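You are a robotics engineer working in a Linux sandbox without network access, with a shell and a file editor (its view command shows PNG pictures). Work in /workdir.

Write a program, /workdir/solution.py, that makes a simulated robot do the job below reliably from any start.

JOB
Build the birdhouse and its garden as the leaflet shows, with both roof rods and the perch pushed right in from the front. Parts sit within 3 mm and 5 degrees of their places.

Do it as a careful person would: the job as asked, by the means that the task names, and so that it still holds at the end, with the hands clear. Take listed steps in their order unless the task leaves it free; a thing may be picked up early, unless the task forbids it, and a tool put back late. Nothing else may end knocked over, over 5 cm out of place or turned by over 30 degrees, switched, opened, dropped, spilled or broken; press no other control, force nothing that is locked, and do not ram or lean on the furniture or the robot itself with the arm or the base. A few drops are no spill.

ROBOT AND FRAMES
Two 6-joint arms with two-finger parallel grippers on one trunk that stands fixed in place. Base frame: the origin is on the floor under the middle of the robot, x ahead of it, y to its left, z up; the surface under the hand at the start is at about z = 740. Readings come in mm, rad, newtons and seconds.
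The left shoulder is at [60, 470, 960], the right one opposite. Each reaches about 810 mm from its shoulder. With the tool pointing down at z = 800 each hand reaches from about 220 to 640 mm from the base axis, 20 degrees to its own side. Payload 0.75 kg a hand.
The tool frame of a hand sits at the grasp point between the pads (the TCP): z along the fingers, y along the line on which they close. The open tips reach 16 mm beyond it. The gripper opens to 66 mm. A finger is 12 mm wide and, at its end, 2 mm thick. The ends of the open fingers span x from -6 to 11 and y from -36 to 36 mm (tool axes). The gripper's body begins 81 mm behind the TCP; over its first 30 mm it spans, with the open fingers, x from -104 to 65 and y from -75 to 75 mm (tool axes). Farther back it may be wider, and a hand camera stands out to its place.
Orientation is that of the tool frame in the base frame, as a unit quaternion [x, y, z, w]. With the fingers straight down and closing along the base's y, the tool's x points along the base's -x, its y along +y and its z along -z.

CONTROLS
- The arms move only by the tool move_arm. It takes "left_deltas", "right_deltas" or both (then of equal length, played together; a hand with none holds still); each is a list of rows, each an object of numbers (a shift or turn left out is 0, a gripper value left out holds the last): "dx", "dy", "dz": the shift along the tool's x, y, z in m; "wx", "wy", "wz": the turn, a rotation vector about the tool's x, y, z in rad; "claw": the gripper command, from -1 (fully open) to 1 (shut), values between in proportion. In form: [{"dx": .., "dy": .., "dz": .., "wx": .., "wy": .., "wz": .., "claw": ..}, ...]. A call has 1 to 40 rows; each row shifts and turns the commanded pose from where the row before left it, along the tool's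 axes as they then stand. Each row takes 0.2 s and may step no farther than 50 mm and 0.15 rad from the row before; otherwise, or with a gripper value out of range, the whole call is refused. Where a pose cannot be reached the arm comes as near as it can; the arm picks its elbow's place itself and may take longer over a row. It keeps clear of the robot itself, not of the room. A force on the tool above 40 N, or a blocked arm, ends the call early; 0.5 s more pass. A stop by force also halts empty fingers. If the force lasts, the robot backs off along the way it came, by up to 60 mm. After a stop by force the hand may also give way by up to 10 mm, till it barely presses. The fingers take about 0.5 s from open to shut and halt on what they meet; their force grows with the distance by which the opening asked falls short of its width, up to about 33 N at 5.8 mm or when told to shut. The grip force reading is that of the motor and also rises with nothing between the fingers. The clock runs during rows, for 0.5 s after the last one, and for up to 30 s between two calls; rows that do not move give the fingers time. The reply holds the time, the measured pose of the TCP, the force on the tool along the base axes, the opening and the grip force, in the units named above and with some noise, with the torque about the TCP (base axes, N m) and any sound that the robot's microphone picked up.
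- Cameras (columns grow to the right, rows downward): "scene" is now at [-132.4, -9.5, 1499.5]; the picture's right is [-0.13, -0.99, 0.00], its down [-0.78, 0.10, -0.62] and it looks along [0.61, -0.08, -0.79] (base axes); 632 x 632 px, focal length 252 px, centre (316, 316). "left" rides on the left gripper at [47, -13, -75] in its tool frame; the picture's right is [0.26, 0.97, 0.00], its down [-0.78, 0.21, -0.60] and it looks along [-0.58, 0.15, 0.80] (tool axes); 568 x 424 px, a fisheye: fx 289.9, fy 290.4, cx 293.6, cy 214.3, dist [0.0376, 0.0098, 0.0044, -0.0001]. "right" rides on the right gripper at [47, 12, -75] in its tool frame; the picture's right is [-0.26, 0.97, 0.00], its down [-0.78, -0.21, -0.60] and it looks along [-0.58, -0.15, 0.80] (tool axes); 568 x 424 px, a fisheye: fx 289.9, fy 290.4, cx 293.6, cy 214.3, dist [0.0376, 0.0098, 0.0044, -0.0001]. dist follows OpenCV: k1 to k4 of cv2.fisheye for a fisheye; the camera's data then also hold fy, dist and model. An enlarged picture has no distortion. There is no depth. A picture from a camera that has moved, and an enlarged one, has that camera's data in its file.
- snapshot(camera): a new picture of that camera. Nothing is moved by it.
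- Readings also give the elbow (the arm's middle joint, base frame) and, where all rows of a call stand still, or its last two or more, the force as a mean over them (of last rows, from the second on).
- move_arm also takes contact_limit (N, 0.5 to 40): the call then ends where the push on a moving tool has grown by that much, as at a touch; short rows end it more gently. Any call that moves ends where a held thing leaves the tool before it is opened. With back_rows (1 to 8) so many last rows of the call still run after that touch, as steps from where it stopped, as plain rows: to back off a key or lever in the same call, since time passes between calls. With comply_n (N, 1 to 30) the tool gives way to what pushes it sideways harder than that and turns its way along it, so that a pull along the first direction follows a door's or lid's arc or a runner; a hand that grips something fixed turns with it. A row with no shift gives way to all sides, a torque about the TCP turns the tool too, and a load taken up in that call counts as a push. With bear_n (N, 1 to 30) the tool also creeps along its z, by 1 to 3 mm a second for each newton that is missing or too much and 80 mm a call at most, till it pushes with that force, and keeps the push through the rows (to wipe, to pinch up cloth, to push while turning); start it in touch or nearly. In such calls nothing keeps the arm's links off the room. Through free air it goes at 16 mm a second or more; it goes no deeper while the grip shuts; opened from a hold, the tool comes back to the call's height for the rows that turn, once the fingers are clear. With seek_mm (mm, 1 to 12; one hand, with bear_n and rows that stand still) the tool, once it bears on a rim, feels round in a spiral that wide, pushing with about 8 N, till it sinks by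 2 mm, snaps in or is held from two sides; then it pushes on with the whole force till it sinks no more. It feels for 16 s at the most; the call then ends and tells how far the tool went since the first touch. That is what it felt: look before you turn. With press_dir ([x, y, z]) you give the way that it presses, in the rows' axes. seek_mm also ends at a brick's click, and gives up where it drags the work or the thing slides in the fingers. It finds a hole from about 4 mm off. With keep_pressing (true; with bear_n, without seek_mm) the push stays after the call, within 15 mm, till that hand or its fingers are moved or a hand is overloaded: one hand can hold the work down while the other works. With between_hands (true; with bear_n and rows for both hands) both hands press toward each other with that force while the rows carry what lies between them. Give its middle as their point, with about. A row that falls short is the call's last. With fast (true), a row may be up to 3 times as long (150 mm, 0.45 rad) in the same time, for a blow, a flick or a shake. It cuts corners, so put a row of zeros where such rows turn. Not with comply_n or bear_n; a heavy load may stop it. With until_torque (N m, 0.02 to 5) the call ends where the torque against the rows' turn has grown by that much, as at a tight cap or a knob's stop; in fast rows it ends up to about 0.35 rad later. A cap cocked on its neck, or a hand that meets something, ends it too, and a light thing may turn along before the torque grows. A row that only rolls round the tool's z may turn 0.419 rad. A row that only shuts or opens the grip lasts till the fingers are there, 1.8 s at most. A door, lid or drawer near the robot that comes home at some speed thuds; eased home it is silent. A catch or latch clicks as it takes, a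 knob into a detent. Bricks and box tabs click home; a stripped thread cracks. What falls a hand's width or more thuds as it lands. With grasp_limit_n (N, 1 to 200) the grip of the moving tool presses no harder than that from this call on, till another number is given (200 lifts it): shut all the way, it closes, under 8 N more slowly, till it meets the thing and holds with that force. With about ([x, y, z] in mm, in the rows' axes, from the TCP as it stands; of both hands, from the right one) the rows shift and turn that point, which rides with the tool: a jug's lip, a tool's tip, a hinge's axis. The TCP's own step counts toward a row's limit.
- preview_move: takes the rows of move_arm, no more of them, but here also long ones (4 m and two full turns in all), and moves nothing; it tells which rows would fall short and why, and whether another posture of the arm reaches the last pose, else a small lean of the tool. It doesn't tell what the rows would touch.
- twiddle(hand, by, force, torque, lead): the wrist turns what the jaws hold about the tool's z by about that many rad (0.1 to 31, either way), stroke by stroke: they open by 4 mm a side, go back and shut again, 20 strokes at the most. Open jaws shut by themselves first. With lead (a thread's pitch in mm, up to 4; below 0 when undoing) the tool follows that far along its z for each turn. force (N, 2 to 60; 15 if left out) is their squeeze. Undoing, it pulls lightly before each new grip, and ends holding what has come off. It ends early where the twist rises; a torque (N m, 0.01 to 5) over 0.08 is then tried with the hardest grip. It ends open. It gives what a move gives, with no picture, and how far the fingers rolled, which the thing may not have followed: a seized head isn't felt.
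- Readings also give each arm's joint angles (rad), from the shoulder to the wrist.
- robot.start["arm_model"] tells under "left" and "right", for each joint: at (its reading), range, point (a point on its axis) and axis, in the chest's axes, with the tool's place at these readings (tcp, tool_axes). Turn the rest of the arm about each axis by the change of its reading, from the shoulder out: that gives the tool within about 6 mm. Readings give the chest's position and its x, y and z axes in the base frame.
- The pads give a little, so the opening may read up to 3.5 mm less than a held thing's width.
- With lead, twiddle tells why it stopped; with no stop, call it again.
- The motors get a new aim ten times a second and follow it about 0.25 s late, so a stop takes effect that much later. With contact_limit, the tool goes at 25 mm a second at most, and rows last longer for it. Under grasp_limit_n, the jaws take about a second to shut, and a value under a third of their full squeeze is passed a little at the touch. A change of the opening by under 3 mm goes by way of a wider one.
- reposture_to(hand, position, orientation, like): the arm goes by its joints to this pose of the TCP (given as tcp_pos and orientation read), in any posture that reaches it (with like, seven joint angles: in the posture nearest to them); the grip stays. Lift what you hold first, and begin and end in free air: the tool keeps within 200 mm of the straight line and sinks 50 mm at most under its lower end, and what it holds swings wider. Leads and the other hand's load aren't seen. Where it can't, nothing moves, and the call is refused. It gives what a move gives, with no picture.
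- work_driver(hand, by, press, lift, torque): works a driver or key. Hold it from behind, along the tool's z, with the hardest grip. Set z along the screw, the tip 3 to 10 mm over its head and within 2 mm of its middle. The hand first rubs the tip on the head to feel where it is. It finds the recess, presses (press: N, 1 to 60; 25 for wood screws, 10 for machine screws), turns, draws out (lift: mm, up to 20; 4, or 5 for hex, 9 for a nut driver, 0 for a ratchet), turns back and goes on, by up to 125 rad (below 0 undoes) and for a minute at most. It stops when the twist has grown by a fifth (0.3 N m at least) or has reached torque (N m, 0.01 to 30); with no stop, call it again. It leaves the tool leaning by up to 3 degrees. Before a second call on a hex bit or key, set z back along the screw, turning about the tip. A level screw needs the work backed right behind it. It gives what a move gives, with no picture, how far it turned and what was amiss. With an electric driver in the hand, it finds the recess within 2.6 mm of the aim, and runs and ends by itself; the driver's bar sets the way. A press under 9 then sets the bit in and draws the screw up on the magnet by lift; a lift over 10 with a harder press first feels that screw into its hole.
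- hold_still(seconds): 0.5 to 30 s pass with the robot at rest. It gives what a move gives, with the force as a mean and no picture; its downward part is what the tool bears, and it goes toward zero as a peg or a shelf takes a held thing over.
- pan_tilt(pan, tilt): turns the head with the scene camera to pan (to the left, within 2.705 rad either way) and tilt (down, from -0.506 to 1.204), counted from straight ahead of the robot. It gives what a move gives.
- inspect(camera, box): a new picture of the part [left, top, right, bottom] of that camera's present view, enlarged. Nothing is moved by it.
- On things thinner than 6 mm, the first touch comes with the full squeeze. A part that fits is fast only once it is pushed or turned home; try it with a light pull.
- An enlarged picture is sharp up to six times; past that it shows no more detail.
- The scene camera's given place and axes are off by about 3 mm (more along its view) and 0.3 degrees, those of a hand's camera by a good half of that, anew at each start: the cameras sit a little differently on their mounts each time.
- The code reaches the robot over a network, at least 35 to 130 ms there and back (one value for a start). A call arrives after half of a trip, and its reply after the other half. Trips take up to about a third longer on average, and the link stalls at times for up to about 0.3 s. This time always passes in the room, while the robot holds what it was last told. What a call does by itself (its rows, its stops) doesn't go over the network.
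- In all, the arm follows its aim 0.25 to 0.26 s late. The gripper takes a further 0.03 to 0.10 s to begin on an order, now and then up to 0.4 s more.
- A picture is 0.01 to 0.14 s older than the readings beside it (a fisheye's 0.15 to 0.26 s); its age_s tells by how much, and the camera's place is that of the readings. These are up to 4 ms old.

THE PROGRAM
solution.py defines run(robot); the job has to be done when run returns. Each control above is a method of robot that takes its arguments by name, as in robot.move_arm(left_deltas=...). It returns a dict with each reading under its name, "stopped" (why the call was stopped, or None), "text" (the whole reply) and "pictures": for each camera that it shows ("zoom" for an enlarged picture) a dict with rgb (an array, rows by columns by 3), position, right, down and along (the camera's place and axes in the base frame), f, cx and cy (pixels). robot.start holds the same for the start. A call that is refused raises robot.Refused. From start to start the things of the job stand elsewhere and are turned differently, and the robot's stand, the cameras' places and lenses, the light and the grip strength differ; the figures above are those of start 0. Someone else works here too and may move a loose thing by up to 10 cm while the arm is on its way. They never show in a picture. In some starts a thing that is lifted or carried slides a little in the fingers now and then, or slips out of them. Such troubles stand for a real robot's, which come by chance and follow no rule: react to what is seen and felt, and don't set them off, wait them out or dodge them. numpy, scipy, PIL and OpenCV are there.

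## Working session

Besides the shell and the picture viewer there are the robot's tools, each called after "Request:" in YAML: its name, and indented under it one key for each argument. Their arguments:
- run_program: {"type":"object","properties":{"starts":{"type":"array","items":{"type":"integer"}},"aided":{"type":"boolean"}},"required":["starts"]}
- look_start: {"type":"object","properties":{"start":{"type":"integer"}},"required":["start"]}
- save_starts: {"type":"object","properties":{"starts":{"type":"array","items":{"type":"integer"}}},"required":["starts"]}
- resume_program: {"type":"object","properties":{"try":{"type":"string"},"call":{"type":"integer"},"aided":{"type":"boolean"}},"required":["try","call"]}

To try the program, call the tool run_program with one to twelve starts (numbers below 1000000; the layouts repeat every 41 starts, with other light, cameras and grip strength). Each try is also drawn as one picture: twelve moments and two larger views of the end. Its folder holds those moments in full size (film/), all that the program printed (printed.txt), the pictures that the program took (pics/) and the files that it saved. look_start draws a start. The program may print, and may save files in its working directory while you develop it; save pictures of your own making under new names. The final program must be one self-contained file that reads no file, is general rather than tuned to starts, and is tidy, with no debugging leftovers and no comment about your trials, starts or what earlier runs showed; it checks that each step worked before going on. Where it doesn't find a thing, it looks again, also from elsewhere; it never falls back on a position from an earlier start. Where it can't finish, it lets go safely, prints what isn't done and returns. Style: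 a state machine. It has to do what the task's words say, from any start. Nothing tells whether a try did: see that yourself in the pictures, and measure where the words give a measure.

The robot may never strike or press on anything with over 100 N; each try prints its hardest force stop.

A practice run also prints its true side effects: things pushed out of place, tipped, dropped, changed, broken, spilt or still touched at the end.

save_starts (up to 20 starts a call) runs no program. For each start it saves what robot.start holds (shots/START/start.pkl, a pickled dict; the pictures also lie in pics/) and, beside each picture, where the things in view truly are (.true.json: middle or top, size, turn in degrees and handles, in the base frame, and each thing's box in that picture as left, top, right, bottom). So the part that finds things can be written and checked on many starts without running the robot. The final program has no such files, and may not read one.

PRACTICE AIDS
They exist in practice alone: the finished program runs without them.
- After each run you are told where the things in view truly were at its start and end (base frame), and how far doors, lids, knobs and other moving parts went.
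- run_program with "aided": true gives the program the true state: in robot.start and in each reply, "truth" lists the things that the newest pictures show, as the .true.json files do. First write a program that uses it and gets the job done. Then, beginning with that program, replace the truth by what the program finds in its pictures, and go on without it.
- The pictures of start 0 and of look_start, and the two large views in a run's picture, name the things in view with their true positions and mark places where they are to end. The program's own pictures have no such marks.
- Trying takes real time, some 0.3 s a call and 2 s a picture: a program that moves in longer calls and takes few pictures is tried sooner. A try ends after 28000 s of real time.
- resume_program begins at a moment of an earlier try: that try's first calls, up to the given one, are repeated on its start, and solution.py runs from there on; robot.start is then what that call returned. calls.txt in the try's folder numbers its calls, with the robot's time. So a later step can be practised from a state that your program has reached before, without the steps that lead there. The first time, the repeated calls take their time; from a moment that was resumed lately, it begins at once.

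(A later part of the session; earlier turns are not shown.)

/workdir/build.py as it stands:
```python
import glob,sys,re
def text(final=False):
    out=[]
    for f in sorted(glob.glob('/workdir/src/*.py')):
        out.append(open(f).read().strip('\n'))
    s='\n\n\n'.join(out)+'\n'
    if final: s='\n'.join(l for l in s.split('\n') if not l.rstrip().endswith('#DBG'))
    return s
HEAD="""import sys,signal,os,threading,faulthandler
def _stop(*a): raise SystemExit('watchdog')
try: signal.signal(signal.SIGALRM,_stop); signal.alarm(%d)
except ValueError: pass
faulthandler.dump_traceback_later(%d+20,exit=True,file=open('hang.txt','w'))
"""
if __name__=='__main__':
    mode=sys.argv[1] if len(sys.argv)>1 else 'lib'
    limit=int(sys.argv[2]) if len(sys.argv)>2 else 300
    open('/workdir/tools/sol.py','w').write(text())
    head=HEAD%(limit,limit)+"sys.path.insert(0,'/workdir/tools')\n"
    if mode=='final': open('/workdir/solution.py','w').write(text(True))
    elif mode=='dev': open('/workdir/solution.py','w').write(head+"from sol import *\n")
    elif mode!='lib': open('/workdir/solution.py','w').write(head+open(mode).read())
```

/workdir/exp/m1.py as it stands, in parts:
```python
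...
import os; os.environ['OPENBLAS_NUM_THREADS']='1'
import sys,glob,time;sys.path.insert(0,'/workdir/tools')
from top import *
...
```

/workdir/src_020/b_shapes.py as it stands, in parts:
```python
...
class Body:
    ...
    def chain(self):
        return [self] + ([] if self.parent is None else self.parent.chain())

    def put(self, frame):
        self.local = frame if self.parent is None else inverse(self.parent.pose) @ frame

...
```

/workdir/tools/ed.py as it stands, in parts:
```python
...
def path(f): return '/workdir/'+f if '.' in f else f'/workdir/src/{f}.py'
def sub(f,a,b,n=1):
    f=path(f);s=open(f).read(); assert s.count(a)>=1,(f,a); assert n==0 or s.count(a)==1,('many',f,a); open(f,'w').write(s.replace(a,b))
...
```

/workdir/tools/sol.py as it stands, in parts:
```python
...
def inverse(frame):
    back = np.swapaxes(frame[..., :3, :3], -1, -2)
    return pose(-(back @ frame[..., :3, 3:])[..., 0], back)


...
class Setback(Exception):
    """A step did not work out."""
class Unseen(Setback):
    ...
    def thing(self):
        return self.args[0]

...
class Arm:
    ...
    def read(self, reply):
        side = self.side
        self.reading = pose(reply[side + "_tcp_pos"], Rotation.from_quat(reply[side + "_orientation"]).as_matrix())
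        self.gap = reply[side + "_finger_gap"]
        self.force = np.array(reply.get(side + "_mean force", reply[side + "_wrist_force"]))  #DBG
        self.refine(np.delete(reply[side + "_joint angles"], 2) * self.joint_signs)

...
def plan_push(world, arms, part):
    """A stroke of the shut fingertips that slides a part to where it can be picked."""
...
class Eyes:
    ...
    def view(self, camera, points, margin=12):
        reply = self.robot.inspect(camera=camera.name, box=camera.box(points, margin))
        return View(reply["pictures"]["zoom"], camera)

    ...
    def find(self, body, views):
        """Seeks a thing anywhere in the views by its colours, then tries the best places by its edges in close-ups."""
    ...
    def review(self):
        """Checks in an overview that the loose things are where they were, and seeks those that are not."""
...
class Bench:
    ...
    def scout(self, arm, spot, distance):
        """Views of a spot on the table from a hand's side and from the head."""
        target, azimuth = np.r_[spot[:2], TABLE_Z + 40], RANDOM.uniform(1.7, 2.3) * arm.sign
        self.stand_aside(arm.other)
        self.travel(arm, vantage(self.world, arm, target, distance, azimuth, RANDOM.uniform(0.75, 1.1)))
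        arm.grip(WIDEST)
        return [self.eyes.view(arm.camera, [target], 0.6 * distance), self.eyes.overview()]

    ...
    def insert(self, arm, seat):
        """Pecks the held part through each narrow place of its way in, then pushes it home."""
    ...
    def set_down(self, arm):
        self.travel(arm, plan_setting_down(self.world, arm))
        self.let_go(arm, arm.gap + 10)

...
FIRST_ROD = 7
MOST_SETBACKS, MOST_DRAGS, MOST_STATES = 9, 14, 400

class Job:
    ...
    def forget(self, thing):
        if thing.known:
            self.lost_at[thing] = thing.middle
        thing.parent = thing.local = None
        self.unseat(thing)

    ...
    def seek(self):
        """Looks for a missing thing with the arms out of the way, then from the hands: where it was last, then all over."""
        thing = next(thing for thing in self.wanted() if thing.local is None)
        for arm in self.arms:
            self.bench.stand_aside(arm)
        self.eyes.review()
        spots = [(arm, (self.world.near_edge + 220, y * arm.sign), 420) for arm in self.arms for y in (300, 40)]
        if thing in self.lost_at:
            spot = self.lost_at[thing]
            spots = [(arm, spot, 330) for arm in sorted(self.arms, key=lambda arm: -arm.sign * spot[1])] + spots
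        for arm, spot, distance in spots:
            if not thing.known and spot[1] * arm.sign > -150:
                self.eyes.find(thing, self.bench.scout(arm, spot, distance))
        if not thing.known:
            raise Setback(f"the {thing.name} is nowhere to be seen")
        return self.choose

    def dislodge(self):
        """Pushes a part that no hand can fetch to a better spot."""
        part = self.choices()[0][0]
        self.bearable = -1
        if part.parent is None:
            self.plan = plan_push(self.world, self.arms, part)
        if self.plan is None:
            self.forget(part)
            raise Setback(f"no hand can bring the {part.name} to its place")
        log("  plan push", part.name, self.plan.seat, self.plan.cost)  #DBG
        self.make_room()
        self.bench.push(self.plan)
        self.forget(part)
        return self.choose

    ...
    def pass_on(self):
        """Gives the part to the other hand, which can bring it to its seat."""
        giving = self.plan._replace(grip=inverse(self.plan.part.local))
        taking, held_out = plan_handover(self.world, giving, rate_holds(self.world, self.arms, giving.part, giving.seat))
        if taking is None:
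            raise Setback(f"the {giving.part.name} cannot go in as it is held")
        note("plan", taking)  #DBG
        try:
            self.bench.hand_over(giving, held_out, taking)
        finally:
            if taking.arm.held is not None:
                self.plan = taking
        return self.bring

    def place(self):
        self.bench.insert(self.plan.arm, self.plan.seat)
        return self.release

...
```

```bash
cd /workdir && cat tools/ed.py && cat tools/dbg.py && cat src/d_vision.py
```

```text
import os
def path(f): return '/workdir/'+f if '.' in f else f'/workdir/src/{f}.py'
def sub(f,a,b,n=1):
    f=path(f);s=open(f).read(); assert s.count(a)>=1,(f,a); assert n==0 or s.count(a)==1,('many',f,a); open(f,'w').write(s.replace(a,b))
def cut(f,a,b,new):
    f=path(f);s=open(f).read();i=s.index(a);j=s.index(b,i) if b else len(s);open(f,'w').write(s[:i]+new+s[j:])
import os,pickle,time,numpy as np,cv2,io
S=dict(n=0,dir='dbg',dump=True,echo=False,t0=time.time(),last=None,draw=True,clock=0.0)
np.set_printoptions(precision=2,suppress=True,linewidth=200)
def fmt(a):
    if isinstance(a,(float,np.floating)): return '%.2f'%a
    return str(a)
def log(*a):
    s='[%4.0f %4.0f] '%(time.time()-S['t0'],S['clock'])+' '.join(fmt(x) for x in a)
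    if S['echo']: print(s)
    else:
        with open('log.txt','a') as f: f.write(s+'\n')
class P(pickle.Pickler):
    def persistent_id(s,o):
        import sol
        if isinstance(o,Counting): return 'ROBOT'
        if isinstance(o,sol.Shape):
            for k,v in sol.SHAPES.items():
                if v is o: return k
    def reducer_override(s,o):
        import sol
        if isinstance(o,sol.View):
            return mkview,(cv2.imencode('.jpg',o.raw,[cv2.IMWRITE_JPEG_QUALITY,97,cv2.IMWRITE_JPEG_SAMPLING_FACTOR,cv2.IMWRITE_JPEG_SAMPLING_FACTOR_444])[1],o.focal,o.centre,o.camera)
        if isinstance(o,sol.Camera): o.lens={k:v for k,v in o.lens.items() if k!='rgb'}
        return NotImplemented
def mkview(j,f,c,cam):
    import sol
    return sol.View(dict(rgb=cv2.imdecode(j,1),f=f,cx=c[0]+.5,cy=c[1]+.5),cam)
class U(pickle.Unpickler):
    def persistent_load(s,k):
        import sol
        return S.get('robot') if k=='ROBOT' else sol.SHAPES[k]
def load(f):
    import sol
    sol.World.right_edge,sol.World.left_edge=-540,580
    return U(open(f,"rb")).load()
def save(f,o):
    with open(f,'wb') as h: P(h).dump(o)
def overlay(views,edges,support):
    ims=[];k=0
    for v,e in zip(views,edges):
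        im=v.raw.copy()
        for p,n,s in zip(e.pixels,e.normals,support[k:k+len(e.pixels)]):
            t=n[::-1]*(1,-1)*1.2
            cv2.line(im,tuple(np.round((p-t)*16).astype(int)),tuple(np.round((p+t)*16).astype(int)),(0,0,255) if s>0.25 else (255,0,255) if s>0.08 else (255,0,0),1,cv2.LINE_AA,4)
        k+=len(e.pixels); ims.append(cv2.resize(im,(568,568),interpolation=cv2.INTER_AREA) if im.shape[:2]!=(568,568) else im)
    return np.hstack(ims)
def note(what,*a):
    import sol
    os.makedirs(S['dir'],exist_ok=True)
    if what=='fit':
        S['n']+=1;S['t']=time.process_time();S['before']={b:b.local for b in a[3]}
        if S['dump']: save('%s/%03d.pkl'%(S['dir'],S['n']),a)
    elif what=='fitted':
        world,views,things,doubts,edges,support,state,blocks=a
        mv=[]
        for b,bl in zip(doubts,blocks):
            d=sol.step_of(sol.inverse(S['before'][b])@b.local)
            if sol.norm(state[bl])>1.5 or sol.norm(d[:3])>1: mv.append('%s %.1fmm %.1fd (%.1fs)'%(b.name,sol.norm(d[:3]),sol.norm(d[3:])/sol.DEG,sol.norm(state[bl])))
        log('  fit %d %.1fs'%(S['n'],time.process_time()-S['t']),' '.join('%s %d/%d%%'%(t.name,t.seen,t.match*100) for t in things if t.seen>0),'| moved',', '.join(mv))
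        if S['draw']:
            im=overlay(views,edges,support);cv2.putText(im,str(S['n']),(4,16),0,0.6,(255,255,0),2);S['last']=im
            if S['dump']: cv2.imwrite('%s/%03d.jpg'%(S['dir'],S['n']),im[...,::-1],[cv2.IMWRITE_JPEG_QUALITY,90])
    elif what=='save': save('%s/%s.pkl'%(S['dir'],a[0]),a[1])
    elif what=='row':
        with open('%s/%s.rows'%(S['dir'],a[0]),'ab') as f: pickle.dump(a[1],f)
    elif what=='clock': S['clock']=a[0]
def rows(f):
    out=[]
    with open(f,'rb') as h:
        while True:
            try: out.append(pickle.load(h))
            except EOFError: return out
def wire(W,v,scale=1.0):
    import sol
    n=(v.size*scale).astype(int)
    u=np.stack(np.meshgrid(np.arange(n[0]),np.arange(n[1])),-1).reshape(-1,2)
    d,k=W.cast(v.camera.pose[:3,3],v.rays((u+1.0)/scale-.5));k=k.reshape(n[::-1]);d=np.minimum(d.reshape(n[::-1]),3000)
    im=cv2.resize(v.raw,tuple(n),interpolation=cv2.INTER_CUBIC)
    e=(k!=np.roll(k,1,0))|(k!=np.roll(k,1,1))|(cv2.Laplacian(d,-1)>d/v.focal/scale*0.7)
    im[e]=(im[e]*0.4+np.array((0,0,150))).astype(np.uint8);return im
_note=note
def note(what,*a):
    if what=='reply':
        for l in a[0]['text'].split('\n'):
            if l.strip() and not l.startswith(('left_','right_','clock','chest','head pan','left joints','right joints','stops so far')): log('  SAYS',l[:300])
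    else: _note(what,*a)
_note2=note
def note(what,*a):
    import sol
    if what=='quiet': S['quiet']=a[0]
    elif what in('fit','fitted') and S.get('quiet'): pass
    elif what=='find':
        S['nf']=S.get('nf',0)+1
        if S['dump']: os.makedirs(S['dir'],exist_ok=True);save('%s/find_%03d_%d.pkl'%(S['dir'],S['n']+1,S['nf']),a)
    elif what=='plan': log('  plan',plantext(a[0]))
    elif what=='state':
        r=S.get('robot');n=r.calls if r else 0
        log('STATE',a[1],'call',n);os.makedirs(S['dir'],exist_ok=True)
        save('%s/job_%03d_%s.pkl'%(S['dir'],n,a[1]),a[0])
        if S.get('hook'): S['hook'](*a)
    else: _note2(what,*a)
def plantext(p):
    import sol
    if p is None: return 'NONE'
    t=p.part.pose@p.grip
    return '%s -> %s %s cost %.1f pad %s z %s xz %.1f flip %d'%(p.part.name,p.seat.name if hasattr(p.seat,'name') else len(p.seat),p.arm.side,p.cost,sol.place_of(p.grip,sol.PAD).round(),t[:3,2],t[2,0],p.flip)
class Counting:
    def __init__(s,r,calls=0): s.r=r;s.calls=calls;S['robot']=s
    def __getattr__(s,k):
        v=getattr(s.r,k)
        if k in('start','Refused') or not callable(v): return v
        def f(**kw):
            s.calls+=1
            return v(**kw)
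        return f
# ---------------------------------------------------------------- seeing

# Each paint in good light, and how much darker and brighter it may look.
PAINTS = {ROBOT: ((58, 59, 59), 0.1, 1.7), CLOTH: ((180, 174, 208), 0.4, 1.5), LAWN: ((144, 203, 126), 0.3, 1.45),
          BURNT: ((95, 69, 53), 0.1, 1.35), BIRCH: ((215, 195, 142), 0.35, 1.45), OAK: ((190, 155, 108), 0.45, 1.45),
          TEAL: ((66, 190, 195), 0.25, 1.45), RED: ((185, 65, 66), 0.35, 1.55), WHITE: ((235, 237, 227), 0.4, 1.3),
          YELLOW: ((250, 218, 56), 0.35, 1.35), BLUE: ((61, 115, 207), 0.3, 1.5), PINK: ((245, 160, 192), 0.4, 1.35),
          LEAF: ((58, 150, 84), 0.25, 1.4), PRINT: ((240, 245, 237), 0.55, 1.3)}


def colour_table():
    """How well each colour, at 64 levels a channel, passes for each paint: 0 to 1."""
    def chroma(rgb):
        level = np.log(rgb + 20.0)
        return level - level.mean(-1, keepdims=True), level.mean(-1)

    tint, light = chroma(np.indices((64, 64, 64), np.float32).reshape(3, -1).T * 4 + 2)
    table = np.zeros((len(tint), len(PAINTS) + 1), np.float32)
    for paint, (rgb, darkest, brightest) in PAINTS.items():
        for gain in np.geomspace(darkest, brightest, 12):
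            own_tint, own_light = chroma(np.minimum(np.array(rgb) * gain, 255))
            error, depth = tint - own_tint, norm(own_tint)
            along = error @ unit(own_tint)
            misfit = (((error ** 2).sum(1) - along ** 2) / (0.045 + 0.13 * depth) ** 2
                      + (along / (0.045 + 0.27 * depth)) ** 2 + ((light - own_light) / 0.15) ** 2)
            table[:, paint] = np.maximum(table[:, paint], (1 + misfit / 5) ** -3)
    return np.minimum(1.4 * table / (table.max(1, keepdims=True) + 0.03), 1)


COLOUR_TABLE = colour_table()


def picture_pose(picture):
    rotation = Rotation.from_matrix(np.c_[picture["right"], picture["down"], picture["along"]])
    return pose(picture["position"], rotation.as_matrix())


class Camera(Body):
    """A camera with its lens and its colour cast."""

    def __init__(self, name, picture, parent, local):
        super().__init__(name, None, parent, local)
        self.lens = picture
        self.size = np.array(picture["rgb"].shape[1::-1])
        self.balance = np.ones(3, np.float32)
        self.find_balance(picture)

    def find_balance(self, picture):
        """Sets the gains that give the tablecloth its own colour."""
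        table = np.array([(x, y, TABLE_Z) for x in range(280, 640, 8) for y in range(-420, 480, 8)])
        spots = self.pixels(carry(inverse(picture_pose(picture)), table)).astype(int)
        spots = spots[((spots >= 0) & (spots < self.size)).all(1)]
        rgb = cv2.blur(picture["rgb"], (3, 3))[spots[:, 1], spots[:, 0]] + 1.0
        ratio = rgb / PAINTS[CLOTH][0]
        ratio /= ratio.mean(1, keepdims=True)
        cloth = (np.abs(ratio - 1).max(1) < 0.2) & (rgb.min(1) > 100) & (rgb.max(1) < 252)
        if cloth.sum() > 100:
            self.balance = (1 / np.median(ratio[cloth], 0)).astype(np.float32)

    def pixels(self, points):
        """Where points of the camera's frame lie in its plain picture."""
        lens = self.lens
        if "dist" in lens:
            off = norm(points[..., :2]) + 1e-9
            angle = np.minimum(np.arctan2(off, points[..., 2]), 1.5)
            flat = points[..., :2] * (angle * np.polyval([*lens["dist"][::-1], 1], angle ** 2) / off)[..., None]
        else:
            flat = points[..., :2] / np.maximum(points[..., 2:], 1)
        return flat * (lens["f"], lens.get("fy", lens["f"])) + (lens["cx"], lens["cy"])

    def box(self, points, margin):
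        """The square of the plain picture around these points, with a margin in mm."""
        local = carry(inverse(self.pose), points)
        spots, rim = self.pixels(local), (margin * self.lens["f"] / norm(local))[:, None]
        low, high = np.clip((spots - rim).min(0), 0, self.size), np.clip((spots + rim).max(0), 0, self.size)
        half = np.clip(np.max(high - low), self.size[0] / 7, self.size[1]) / 2
        middle = np.clip((low + high) / 2, half, self.size - half)
        return [float(value) for value in (*(middle - half), *(middle + half))]


class View:
    """An enlarged picture, which has no distortion, and the camera that took it."""

    def __init__(self, picture, camera):
        self.camera, self.focal = camera, picture["f"]
        self.centre = np.array([picture["cx"], picture["cy"]]) - 0.5
        self.size = np.array(picture["rgb"].shape[1::-1])
        self.rgb = cv2.GaussianBlur(picture["rgb"].astype(np.float32), (0, 0), 0.8)
        self.raw = picture["rgb"]  #DBG
        balanced = np.where(self.rgb > 251, 255, np.minimum(self.rgb * camera.balance, 255))
        self.codes = (balanced / 4).astype(np.int32) @ np.array([4096, 64, 1], np.int32)

    def pixels(self, local):
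        return local[..., :2] / np.maximum(local[..., 2:], 1) * self.focal + self.centre

    def inside(self, pixels, margin=0):
        return ((pixels >= margin) & (pixels <= self.size - 1 - margin)).all(-1)

    def rays(self, pixels):
        return unit(np.c_[(pixels - self.centre) / self.focal, np.ones(len(pixels))] @ self.camera.pose[:3, :3].T)

    def likeness(self, pixels, paints):
        """How well the picture passes for these paints at these pixels."""
        cells = np.clip(np.rint(pixels), 0, self.size - 1).astype(int)
        return COLOUR_TABLE[self.codes[cells[..., 1], cells[..., 0]], paints]

    def colours(self, pixels):
        return cv2.remap(self.rgb, pixels.astype(np.float32), None, cv2.INTER_LINEAR, borderMode=cv2.BORDER_REPLICATE)


class Edges:
    """The points on things' edges that a view should show, with the paints on their two sides."""

    def __init__(self, world, view, things):
        self.view = view
        to_camera = inverse(view.camera.pose)
        found = []
        for index, thing in enumerate(things):
            shape, frame = thing.shape, to_camera @ thing.pose
            points = carry(frame, shape.edge_points)
            facing = (shape.edge_normals * (points @ frame[:3, :3])[:, None]).sum(2) < 0
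            sharp = shape.edge_contrast | (shape.edge_normals.prod(1).sum(1) < 0.8)
            keep = ((facing[:, 0] != facing[:, 1]) | (facing[:, 0] & sharp)) & (points[:, 2] > 25)
            keep &= view.inside(view.pixels(points), 5)
            points, steps = points[keep], shape.edge_steps[keep] @ frame[:3, :3].T
            along = view.pixels(points + steps / 2) - view.pixels(points - steps / 2)
            keep = np.diff(np.floor(np.cumsum(np.minimum(norm(along) / 5, 1))), prepend=0) > 0
            found.append((points[keep], unit(along[keep])[:, ::-1] * (1, -1), np.full(keep.sum(), index)))
        points, normals, owners = (np.concatenate(column) for column in zip(*found))
        pixels, distance = view.pixels(points), norm(points)
        probes = pixels[:, None] + normals[:, None] * np.array([-3, -0.05, 0.05, 3])[:, None]
        depth, paint = (values.reshape(-1, 4) for values in
                        world.cast(view.camera.pose[:3, 3], view.rays(probes.reshape(-1, 2))))
        keep = (np.abs(depth[:, 1:3].min(1) - distance) < 1) & (paint[:, 0] == paint[:, 1]) & (paint[:, 2] == paint[:, 3])
        keep &= (paint[:, 1] != paint[:, 2]) | (np.abs(depth[:, 1] - depth[:, 2]) > 4)
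        self.points, self.pixels, self.normals = points[keep], pixels[keep], normals[keep]
        self.owners, self.paints = owners[keep], paint[keep, 1:3]
        self.tolerance = np.hypot(0.55, 0.13 * view.focal / self.points[:, 2])

    def slopes(self, body, things):
        """Pixels that each point moves across its edge for a small step of the body."""
        sign = np.array([body in thing.chain() for thing in things], int) - (body in self.view.camera.chain())
        depth = self.points[:, 2:]
        push = np.c_[self.normals, -(self.normals * self.points[:, :2] / depth).sum(1)] * self.view.focal / depth
        step = adjoint(inverse(self.view.camera.pose) @ body.pose)
        return sign[self.owners, None] * np.c_[push, np.cross(self.points, push)] @ step

    def candidates(self, reach, most=5):
        """Offsets and merits of the likeliest edges in the picture across each point."""
        if not len(reach):
            return np.zeros((0, most)), np.zeros((0, most))
        view, limit = self.view, int(reach.max()) + 3
        offsets = np.arange(-limit, limit + 1)
        line = self.pixels[:, None] + self.normals[:, None] * offsets[:, None]
        aside = (self.normals[:, ::-1] * (1, -1))[:, None]
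        before, on, after = view.colours(line - aside), view.colours(line), view.colours(line + aside)
        mean = (before + on + after) / 3
        rise = norm(mean[:, 2:] - mean[:, :-2])
        low, top, high = rise[:, :-2], rise[:, 1:-1], rise[:, 2:]
        row, column = np.nonzero((top > low) & (top >= high) & (top > 4) & (np.abs(offsets[2:-2]) <= reach[:, None]))
        low, top, high = low[row, column], top[row, column], high[row, column]
        offset = offsets[column + 2] + (low - high) / (low - 2 * top + high) / 2
        contrast = (top / (mean[row, column + 2].mean(1) + 50)) ** 2
        askew = norm(after[row, column + 2] - before[row, column + 2]) / top
        merit = contrast / (contrast + 0.006) * np.exp(-(askew / 0.5) ** 2)
        for side, sign in enumerate((-1, 1)):
            spot = self.pixels[row] + self.normals[row] * (offset + 2.4 * sign)[:, None]
            own, other = self.paints[row, side], self.paints[row, 1 - side]
            unlike = (1 - view.likeness(spot, other)) * np.where(own == NOTHING, 1, 0.35)
            merit *= 0.15 + 0.85 * np.maximum(view.likeness(spot, own), unlike)
        merits, places = np.zeros((2, len(reach), len(offsets)))
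        merits[row, column], places[row, column] = merit, offset
        best = np.argsort(-merits, 1)[:, :most]
        return np.take_along_axis(places, best, 1), np.take_along_axis(merits, best, 1)


RANDOM = np.random.default_rng(0)
POINT_WEIGHT, CLUTTER = 0.15, 0.06


def climb(slopes, places, merits, widths, states):
    """Robust least squares from several states at once, for each set of tolerances in turn."""
    for width in widths:
        gaps = places - (states @ slopes.T)[..., None]
        pull = merits * np.exp(-0.5 * (gaps / width[:, None]) ** 2)
        support = pull.sum(2)
        scores = POINT_WEIGHT * np.log1p(support / CLUTTER).sum(1) - (states ** 2).sum(1) / 2
        scale = POINT_WEIGHT / (support + CLUTTER) / width ** 2
        information = (slopes.T * (scale * support)[:, None]) @ slopes + np.eye(slopes.shape[1])
        force = (scale * (pull * gaps).sum(2)) @ slopes - states
        states = states + np.linalg.solve(information, force[..., None])[..., 0]
    best = np.argmax(scores)
    return states[best], information[best], support[best]


def fit(world, views, things, doubts):
    """Moves the bodies in `doubts`, each within its covariance, till the things' edges match the views.

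    The bodies are settled in the order given. Each gets its new covariance; each thing gets the
    number of its edge points that should show (seen) and the share of them that do (match).
    """
    note("fit", world, views, things, doubts)  #DBG
    roots = {body: root_of(covariance * np.outer(body.freedom, body.freedom)) for body, covariance in doubts.items()}
    origins = {body: body.local for body in doubts}
    ends = np.cumsum([root.shape[1] for root in roots.values()])
    blocks = [slice(end - root.shape[1], end) for end, root in zip(ends, roots.values())]
    state, spread = np.zeros(ends[-1]), np.eye(ends[-1])
    for attempt in range(5):
        edges = [Edges(world, view, things) for view in views]
        slopes = [np.hstack([edge.slopes(body, things) @ root for body, root in roots.items()]) for edge in edges]
        places, merits = (np.vstack(column) for column in zip(*[
            edge.candidates(np.minimum(3 * norm(slope @ spread) + 7, 70)) for edge, slope in zip(edges, slopes)]))
        slopes, tolerance = np.vstack(slopes), np.concatenate([edge.tolerance for edge in edges])
        places += (slopes @ state)[:, None]
        before = state.copy()
        for block in [block for block in blocks if attempt == 0 and slopes[:, block].any()]:
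            own, later = norm(slopes[:, block]), norm(slopes[:, block.stop:])
            states = np.tile(state[:block.stop], (14 if own.max(initial=0) > 2.5 else 1, 1))
            states[1:, block] = RANDOM.normal(size=states[1:, block].shape)
            widths = [np.sqrt(tolerance ** 2 + later ** 2 + (share * own) ** 2) for share in 0.7 ** np.arange(1, 12)]
            state[:block.stop] = climb(slopes[:, :block.stop], places, merits, widths, states)[0]
        widths = [tolerance * factor for factor in (3, 2.3, 1.7, 1.3, 1, 1, 1)]
        state, information, support = climb(slopes, places, merits, widths, state[None])
        spread = np.linalg.cholesky(np.linalg.inv(information))
        for (body, root), block in zip(roots.items(), blocks):
            body.local = origins[body] @ nudge(root @ state[block])
            body.covariance = root @ spread[block] @ (root @ spread[block]).T
        if np.abs(slopes @ (state - before) / tolerance).max(initial=0) < 3:
            break
    owners = np.concatenate([edge.owners for edge in edges])
    worth = np.concatenate([np.where(edge.paints[:, 0] == edge.paints[:, 1], 0.3, 1) for edge in edges])
    for index, thing in enumerate(things):
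        own = owners == index
        thing.seen = worth[own].sum()
        thing.match = (worth * np.minimum(support / 0.3, 1))[own].sum() / max(thing.seen, 1)
    note("fitted", world, views, things, doubts, edges, support, state, blocks)  #DBG


class Search:
    """Scores poses of a body by the colours that one view shows where the things' surfaces would lie."""

    CELL = 3

    def __init__(self, world, view, body, things):
        self.world, self.view, self.body, self.things = world, view, body, things
        self.eye = view.camera.pose[:3, 3]
        self.cells = np.stack(np.meshgrid(*[np.arange(0, n + self.CELL, self.CELL) for n in view.size]), -1)
        depth, paint = world.cast(self.eye, view.rays(self.cells.reshape(-1, 2)), things)
        self.depth, self.paint = depth.reshape(self.cells.shape[:2]), paint.reshape(self.cells.shape[:2])
        self.explained = np.full(self.depth.shape, 0.4)
        for paint in np.unique(self.paint):
            area = ndimage.binary_dilation(self.paint == paint)
            likeness = 0.8 if paint in (PRINT, NOTHING) else view.likeness(self.cells, paint)
            self.explained = np.maximum(self.explained, area * likeness)

    def surface(self, count):
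        """So many points of the things' surfaces, as in Shape.skin, in the body's frame."""
        found = []
        for thing in self.things:
            frame = inverse(self.body.pose) @ thing.pose
            points, normals, paints, areas = thing.shape.skin()
            found.append((carry(frame, points), normals @ frame[:3, :3].T, paints, areas))
        columns = [np.concatenate(column) for column in zip(*found)]
        keep = RANDOM.permutation(len(columns[0]))[:count]
        return [column[keep] for column in columns]

    def scores(self, poses, surface):
        """For each pose the matching area that it adds to the picture, and the area that it shows."""
        view = self.view
        points, normals, paints, areas = surface
        if self.body in view.camera.chain():
            poses = self.body.pose @ inverse(poses) @ self.body.pose
        frames = inverse(view.camera.pose) @ poses
        local = carry(frames, points)
        pixels, distance = view.pixels(local), norm(local)
        column, row = np.moveaxis(np.rint(np.clip(pixels, 0, view.size - 1) / self.CELL).astype(int), -1, 0)
        facing = np.maximum(-(normals @ np.swapaxes(frames[:, :3, :3], 1, 2) * local).sum(2), 0) / distance
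        shown = areas * facing * view.inside(pixels) * (distance < self.depth[row, column] + 8) * (local[..., 2] > 20)
        return (shown * (view.likeness(pixels, paints) - self.explained[row, column])).sum(1), shown.sum(1)

    def unhidden(self, frame, surface):
        """The part of the surface that the things do not hide from each other at this pose."""
        if self.body not in self.view.camera.chain():
            self.body.put(frame)
        way = carry(self.body.pose, surface[0]) - self.eye
        others = [body for body in self.world.known() + self.world.links if body not in self.things]
        keep = self.world.cast(self.eye, unit(way), others)[0] > norm(way) - 3
        return [column[keep] for column in surface]

    def best(self, poses, covariance, leads=4):
        """Improves the best of the poses by random steps; gives them with their scores, best first."""
        surface, root = self.surface(400), root_of(covariance)
        scores = np.concatenate([self.scores(part, surface)[0] for part in np.array_split(poses, len(poses) // 500 + 1)])
        surface, results = self.surface(1500), []
        for _ in range(leads):
            frame = poses[np.argmax(scores)]
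            steps = step_of(inverse(frame) @ poses)
            scores[(norm(steps[:, :3]) < 25) & (norm(steps[:, 3:]) < 0.5)] = -np.inf
            for share in 0.72 ** np.arange(8):
                steps = np.vstack([np.zeros(6), RANDOM.normal(size=(70, root.shape[1])) @ root.T * share])
                trials = about(place_of(frame, self.body.shape.middle), nudge(steps)) @ frame
                gains, shown = self.scores(trials, self.unhidden(frame, surface))
                frame = trials[np.argmax(gains)]
            results.append((gains.max(), gains.max() / (0.6 * shown[np.argmax(gains)] + 1), frame))
        return sorted(results, key=lambda result: -result[0])

    def guesses(self, stances, count=2500):
        """Poses, turned at random from the stances, that put a painted point on a pixel of its colour."""
        points, _, paints, _ = self.surface(1500)
        bright = [paint for paint in np.unique(paints) if paint not in (BURNT, OAK, LEAF)] or [OAK]
        near = (self.paint != NOTHING).ravel()
        found = []
        for paint in bright:
            gain = np.maximum(self.view.likeness(self.cells, paint) - self.explained, 0).ravel() ** 3 * near + 1e-9
            number = count // len(bright)
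            rays = self.view.rays(self.cells.reshape(-1, 2)[RANDOM.choice(len(gain), number, p=gain / gain.sum())])
            poses = turn(Z, RANDOM.uniform(-np.pi, np.pi, number)) @ RANDOM.choice(stances, number)
            marks = (poses[:, :3, :3] @ RANDOM.choice(points[paints == paint], number)[..., None])[..., 0] + poses[:, :3, 3]
            found.append(pose(self.eye + rays * ((marks[:, 2] - self.eye[2]) / rays[:, 2])[:, None] - marks) @ poses)
        return np.concatenate(found)
```

```bash
cd /workdir && cp -r src src_023 && cat > /tmp/e1.py <<'EOF'
import sys; sys.path.insert(0,'/workdir/tools')
from ed import *
sub('d_vision','''        if self.body in view.camera.chain():
            poses = self.body.pose @ inverse(poses) @ self.body.pose
''','')
sub('d_vision','''        if self.body not in self.view.camera.chain():
            self.body.put(frame)
''','''        self.body.put(frame)
''')
sub('i_job','''            if not thing.known and spot[1] * arm.sign > -150:
                self.eyes.find(thing, self.bench.scout(arm, spot, distance))
''','''            if not thing.known and spot[1] * arm.sign > -150:
                with contextlib.suppress(Setback):
                    self.eyes.find(thing, self.bench.scout(arm, spot, distance))
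''')
sub('i_job','''        if part.parent is None:
            self.plan = plan_push(self.world, self.arms, part)
''','''        self.counts["pushes"] += 1
        if part.parent is None and self.counts["pushes"] <= MOST_PUSHES:
            self.plan = plan_push(self.world, self.arms, part)
''')
sub('i_job','MOST_SETBACKS, MOST_DRAGS, MOST_STATES = 9, 14, 400','MOST_SETBACKS, MOST_DRAGS, MOST_PUSHES, MOST_STATES = 9, 14, 12, 400')
sub('i_job','''        if taking is None:
            raise Setback(f"the {giving.part.name} cannot go in as it is held")
''','''        if taking is None:
            raise Mishold(giving.part)
''')
sub('i_job','''    def place(self):
''','''    def put_down(self):
        """Lays a part that is badly held on the table, to find and pick it afresh."""
        arm, part = self.plan.arm, self.plan.part
        self.bench.set_down(arm)
        self.forget(part)
        return self.choose

    def place(self):
''')
EOF
grep -n "def put\|def attach\|def known" -A8 src/b_shapes.py | head -60
```

```text
211:    def known(self):
212-        return all(link.local is not None for link in self.chain())
213-
214-    @property
215-    def middle(self):
216-        return place_of(self.pose, self.shape.middle)
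217-
218-    def chain(self):
219-        return [self] + ([] if self.parent is None else self.parent.chain())
--
221:    def put(self, frame):
222-        self.local = frame if self.parent is None else inverse(self.parent.pose) @ frame
223-
224:    def attach(self, parent):
225-        frame, self.parent = self.pose, parent
226-        self.put(frame)
227-
228-
229-# ---------------------------------------------------------------- the kit
230-
231-PITCH = 40 * DEG
232-APEX = 92 + 55 * np.tan(PITCH)
```

```bash
cd /workdir && python3 - <<'EOF'
s=open('/tmp/e1.py').read()
i=s.index("sub('i_job','''        if taking is None:");j=s.index("sub('i_job','''    def place(self):")
s=s[:i]+s[j:]+"""
sub('i_job','''        self.eyes.review()
        return self.bring
''','''        self.eyes.review()
        return self.bring if sum(failed is self.plan for failed in self.failures) < TRIES_A_GRIP else self.put_down
''')
sub('i_job','''FIRST_ROD = 7
''','''FIRST_ROD = 7
TRIES_A_GRIP = 4
''')
"""
exec(s)
EOF
python3 build.py exp/dev.py 5400 && python3 -c "
import sys; sys.path.insert(0,'tools'); import sol; print('ok')"
```

```text
ok
```

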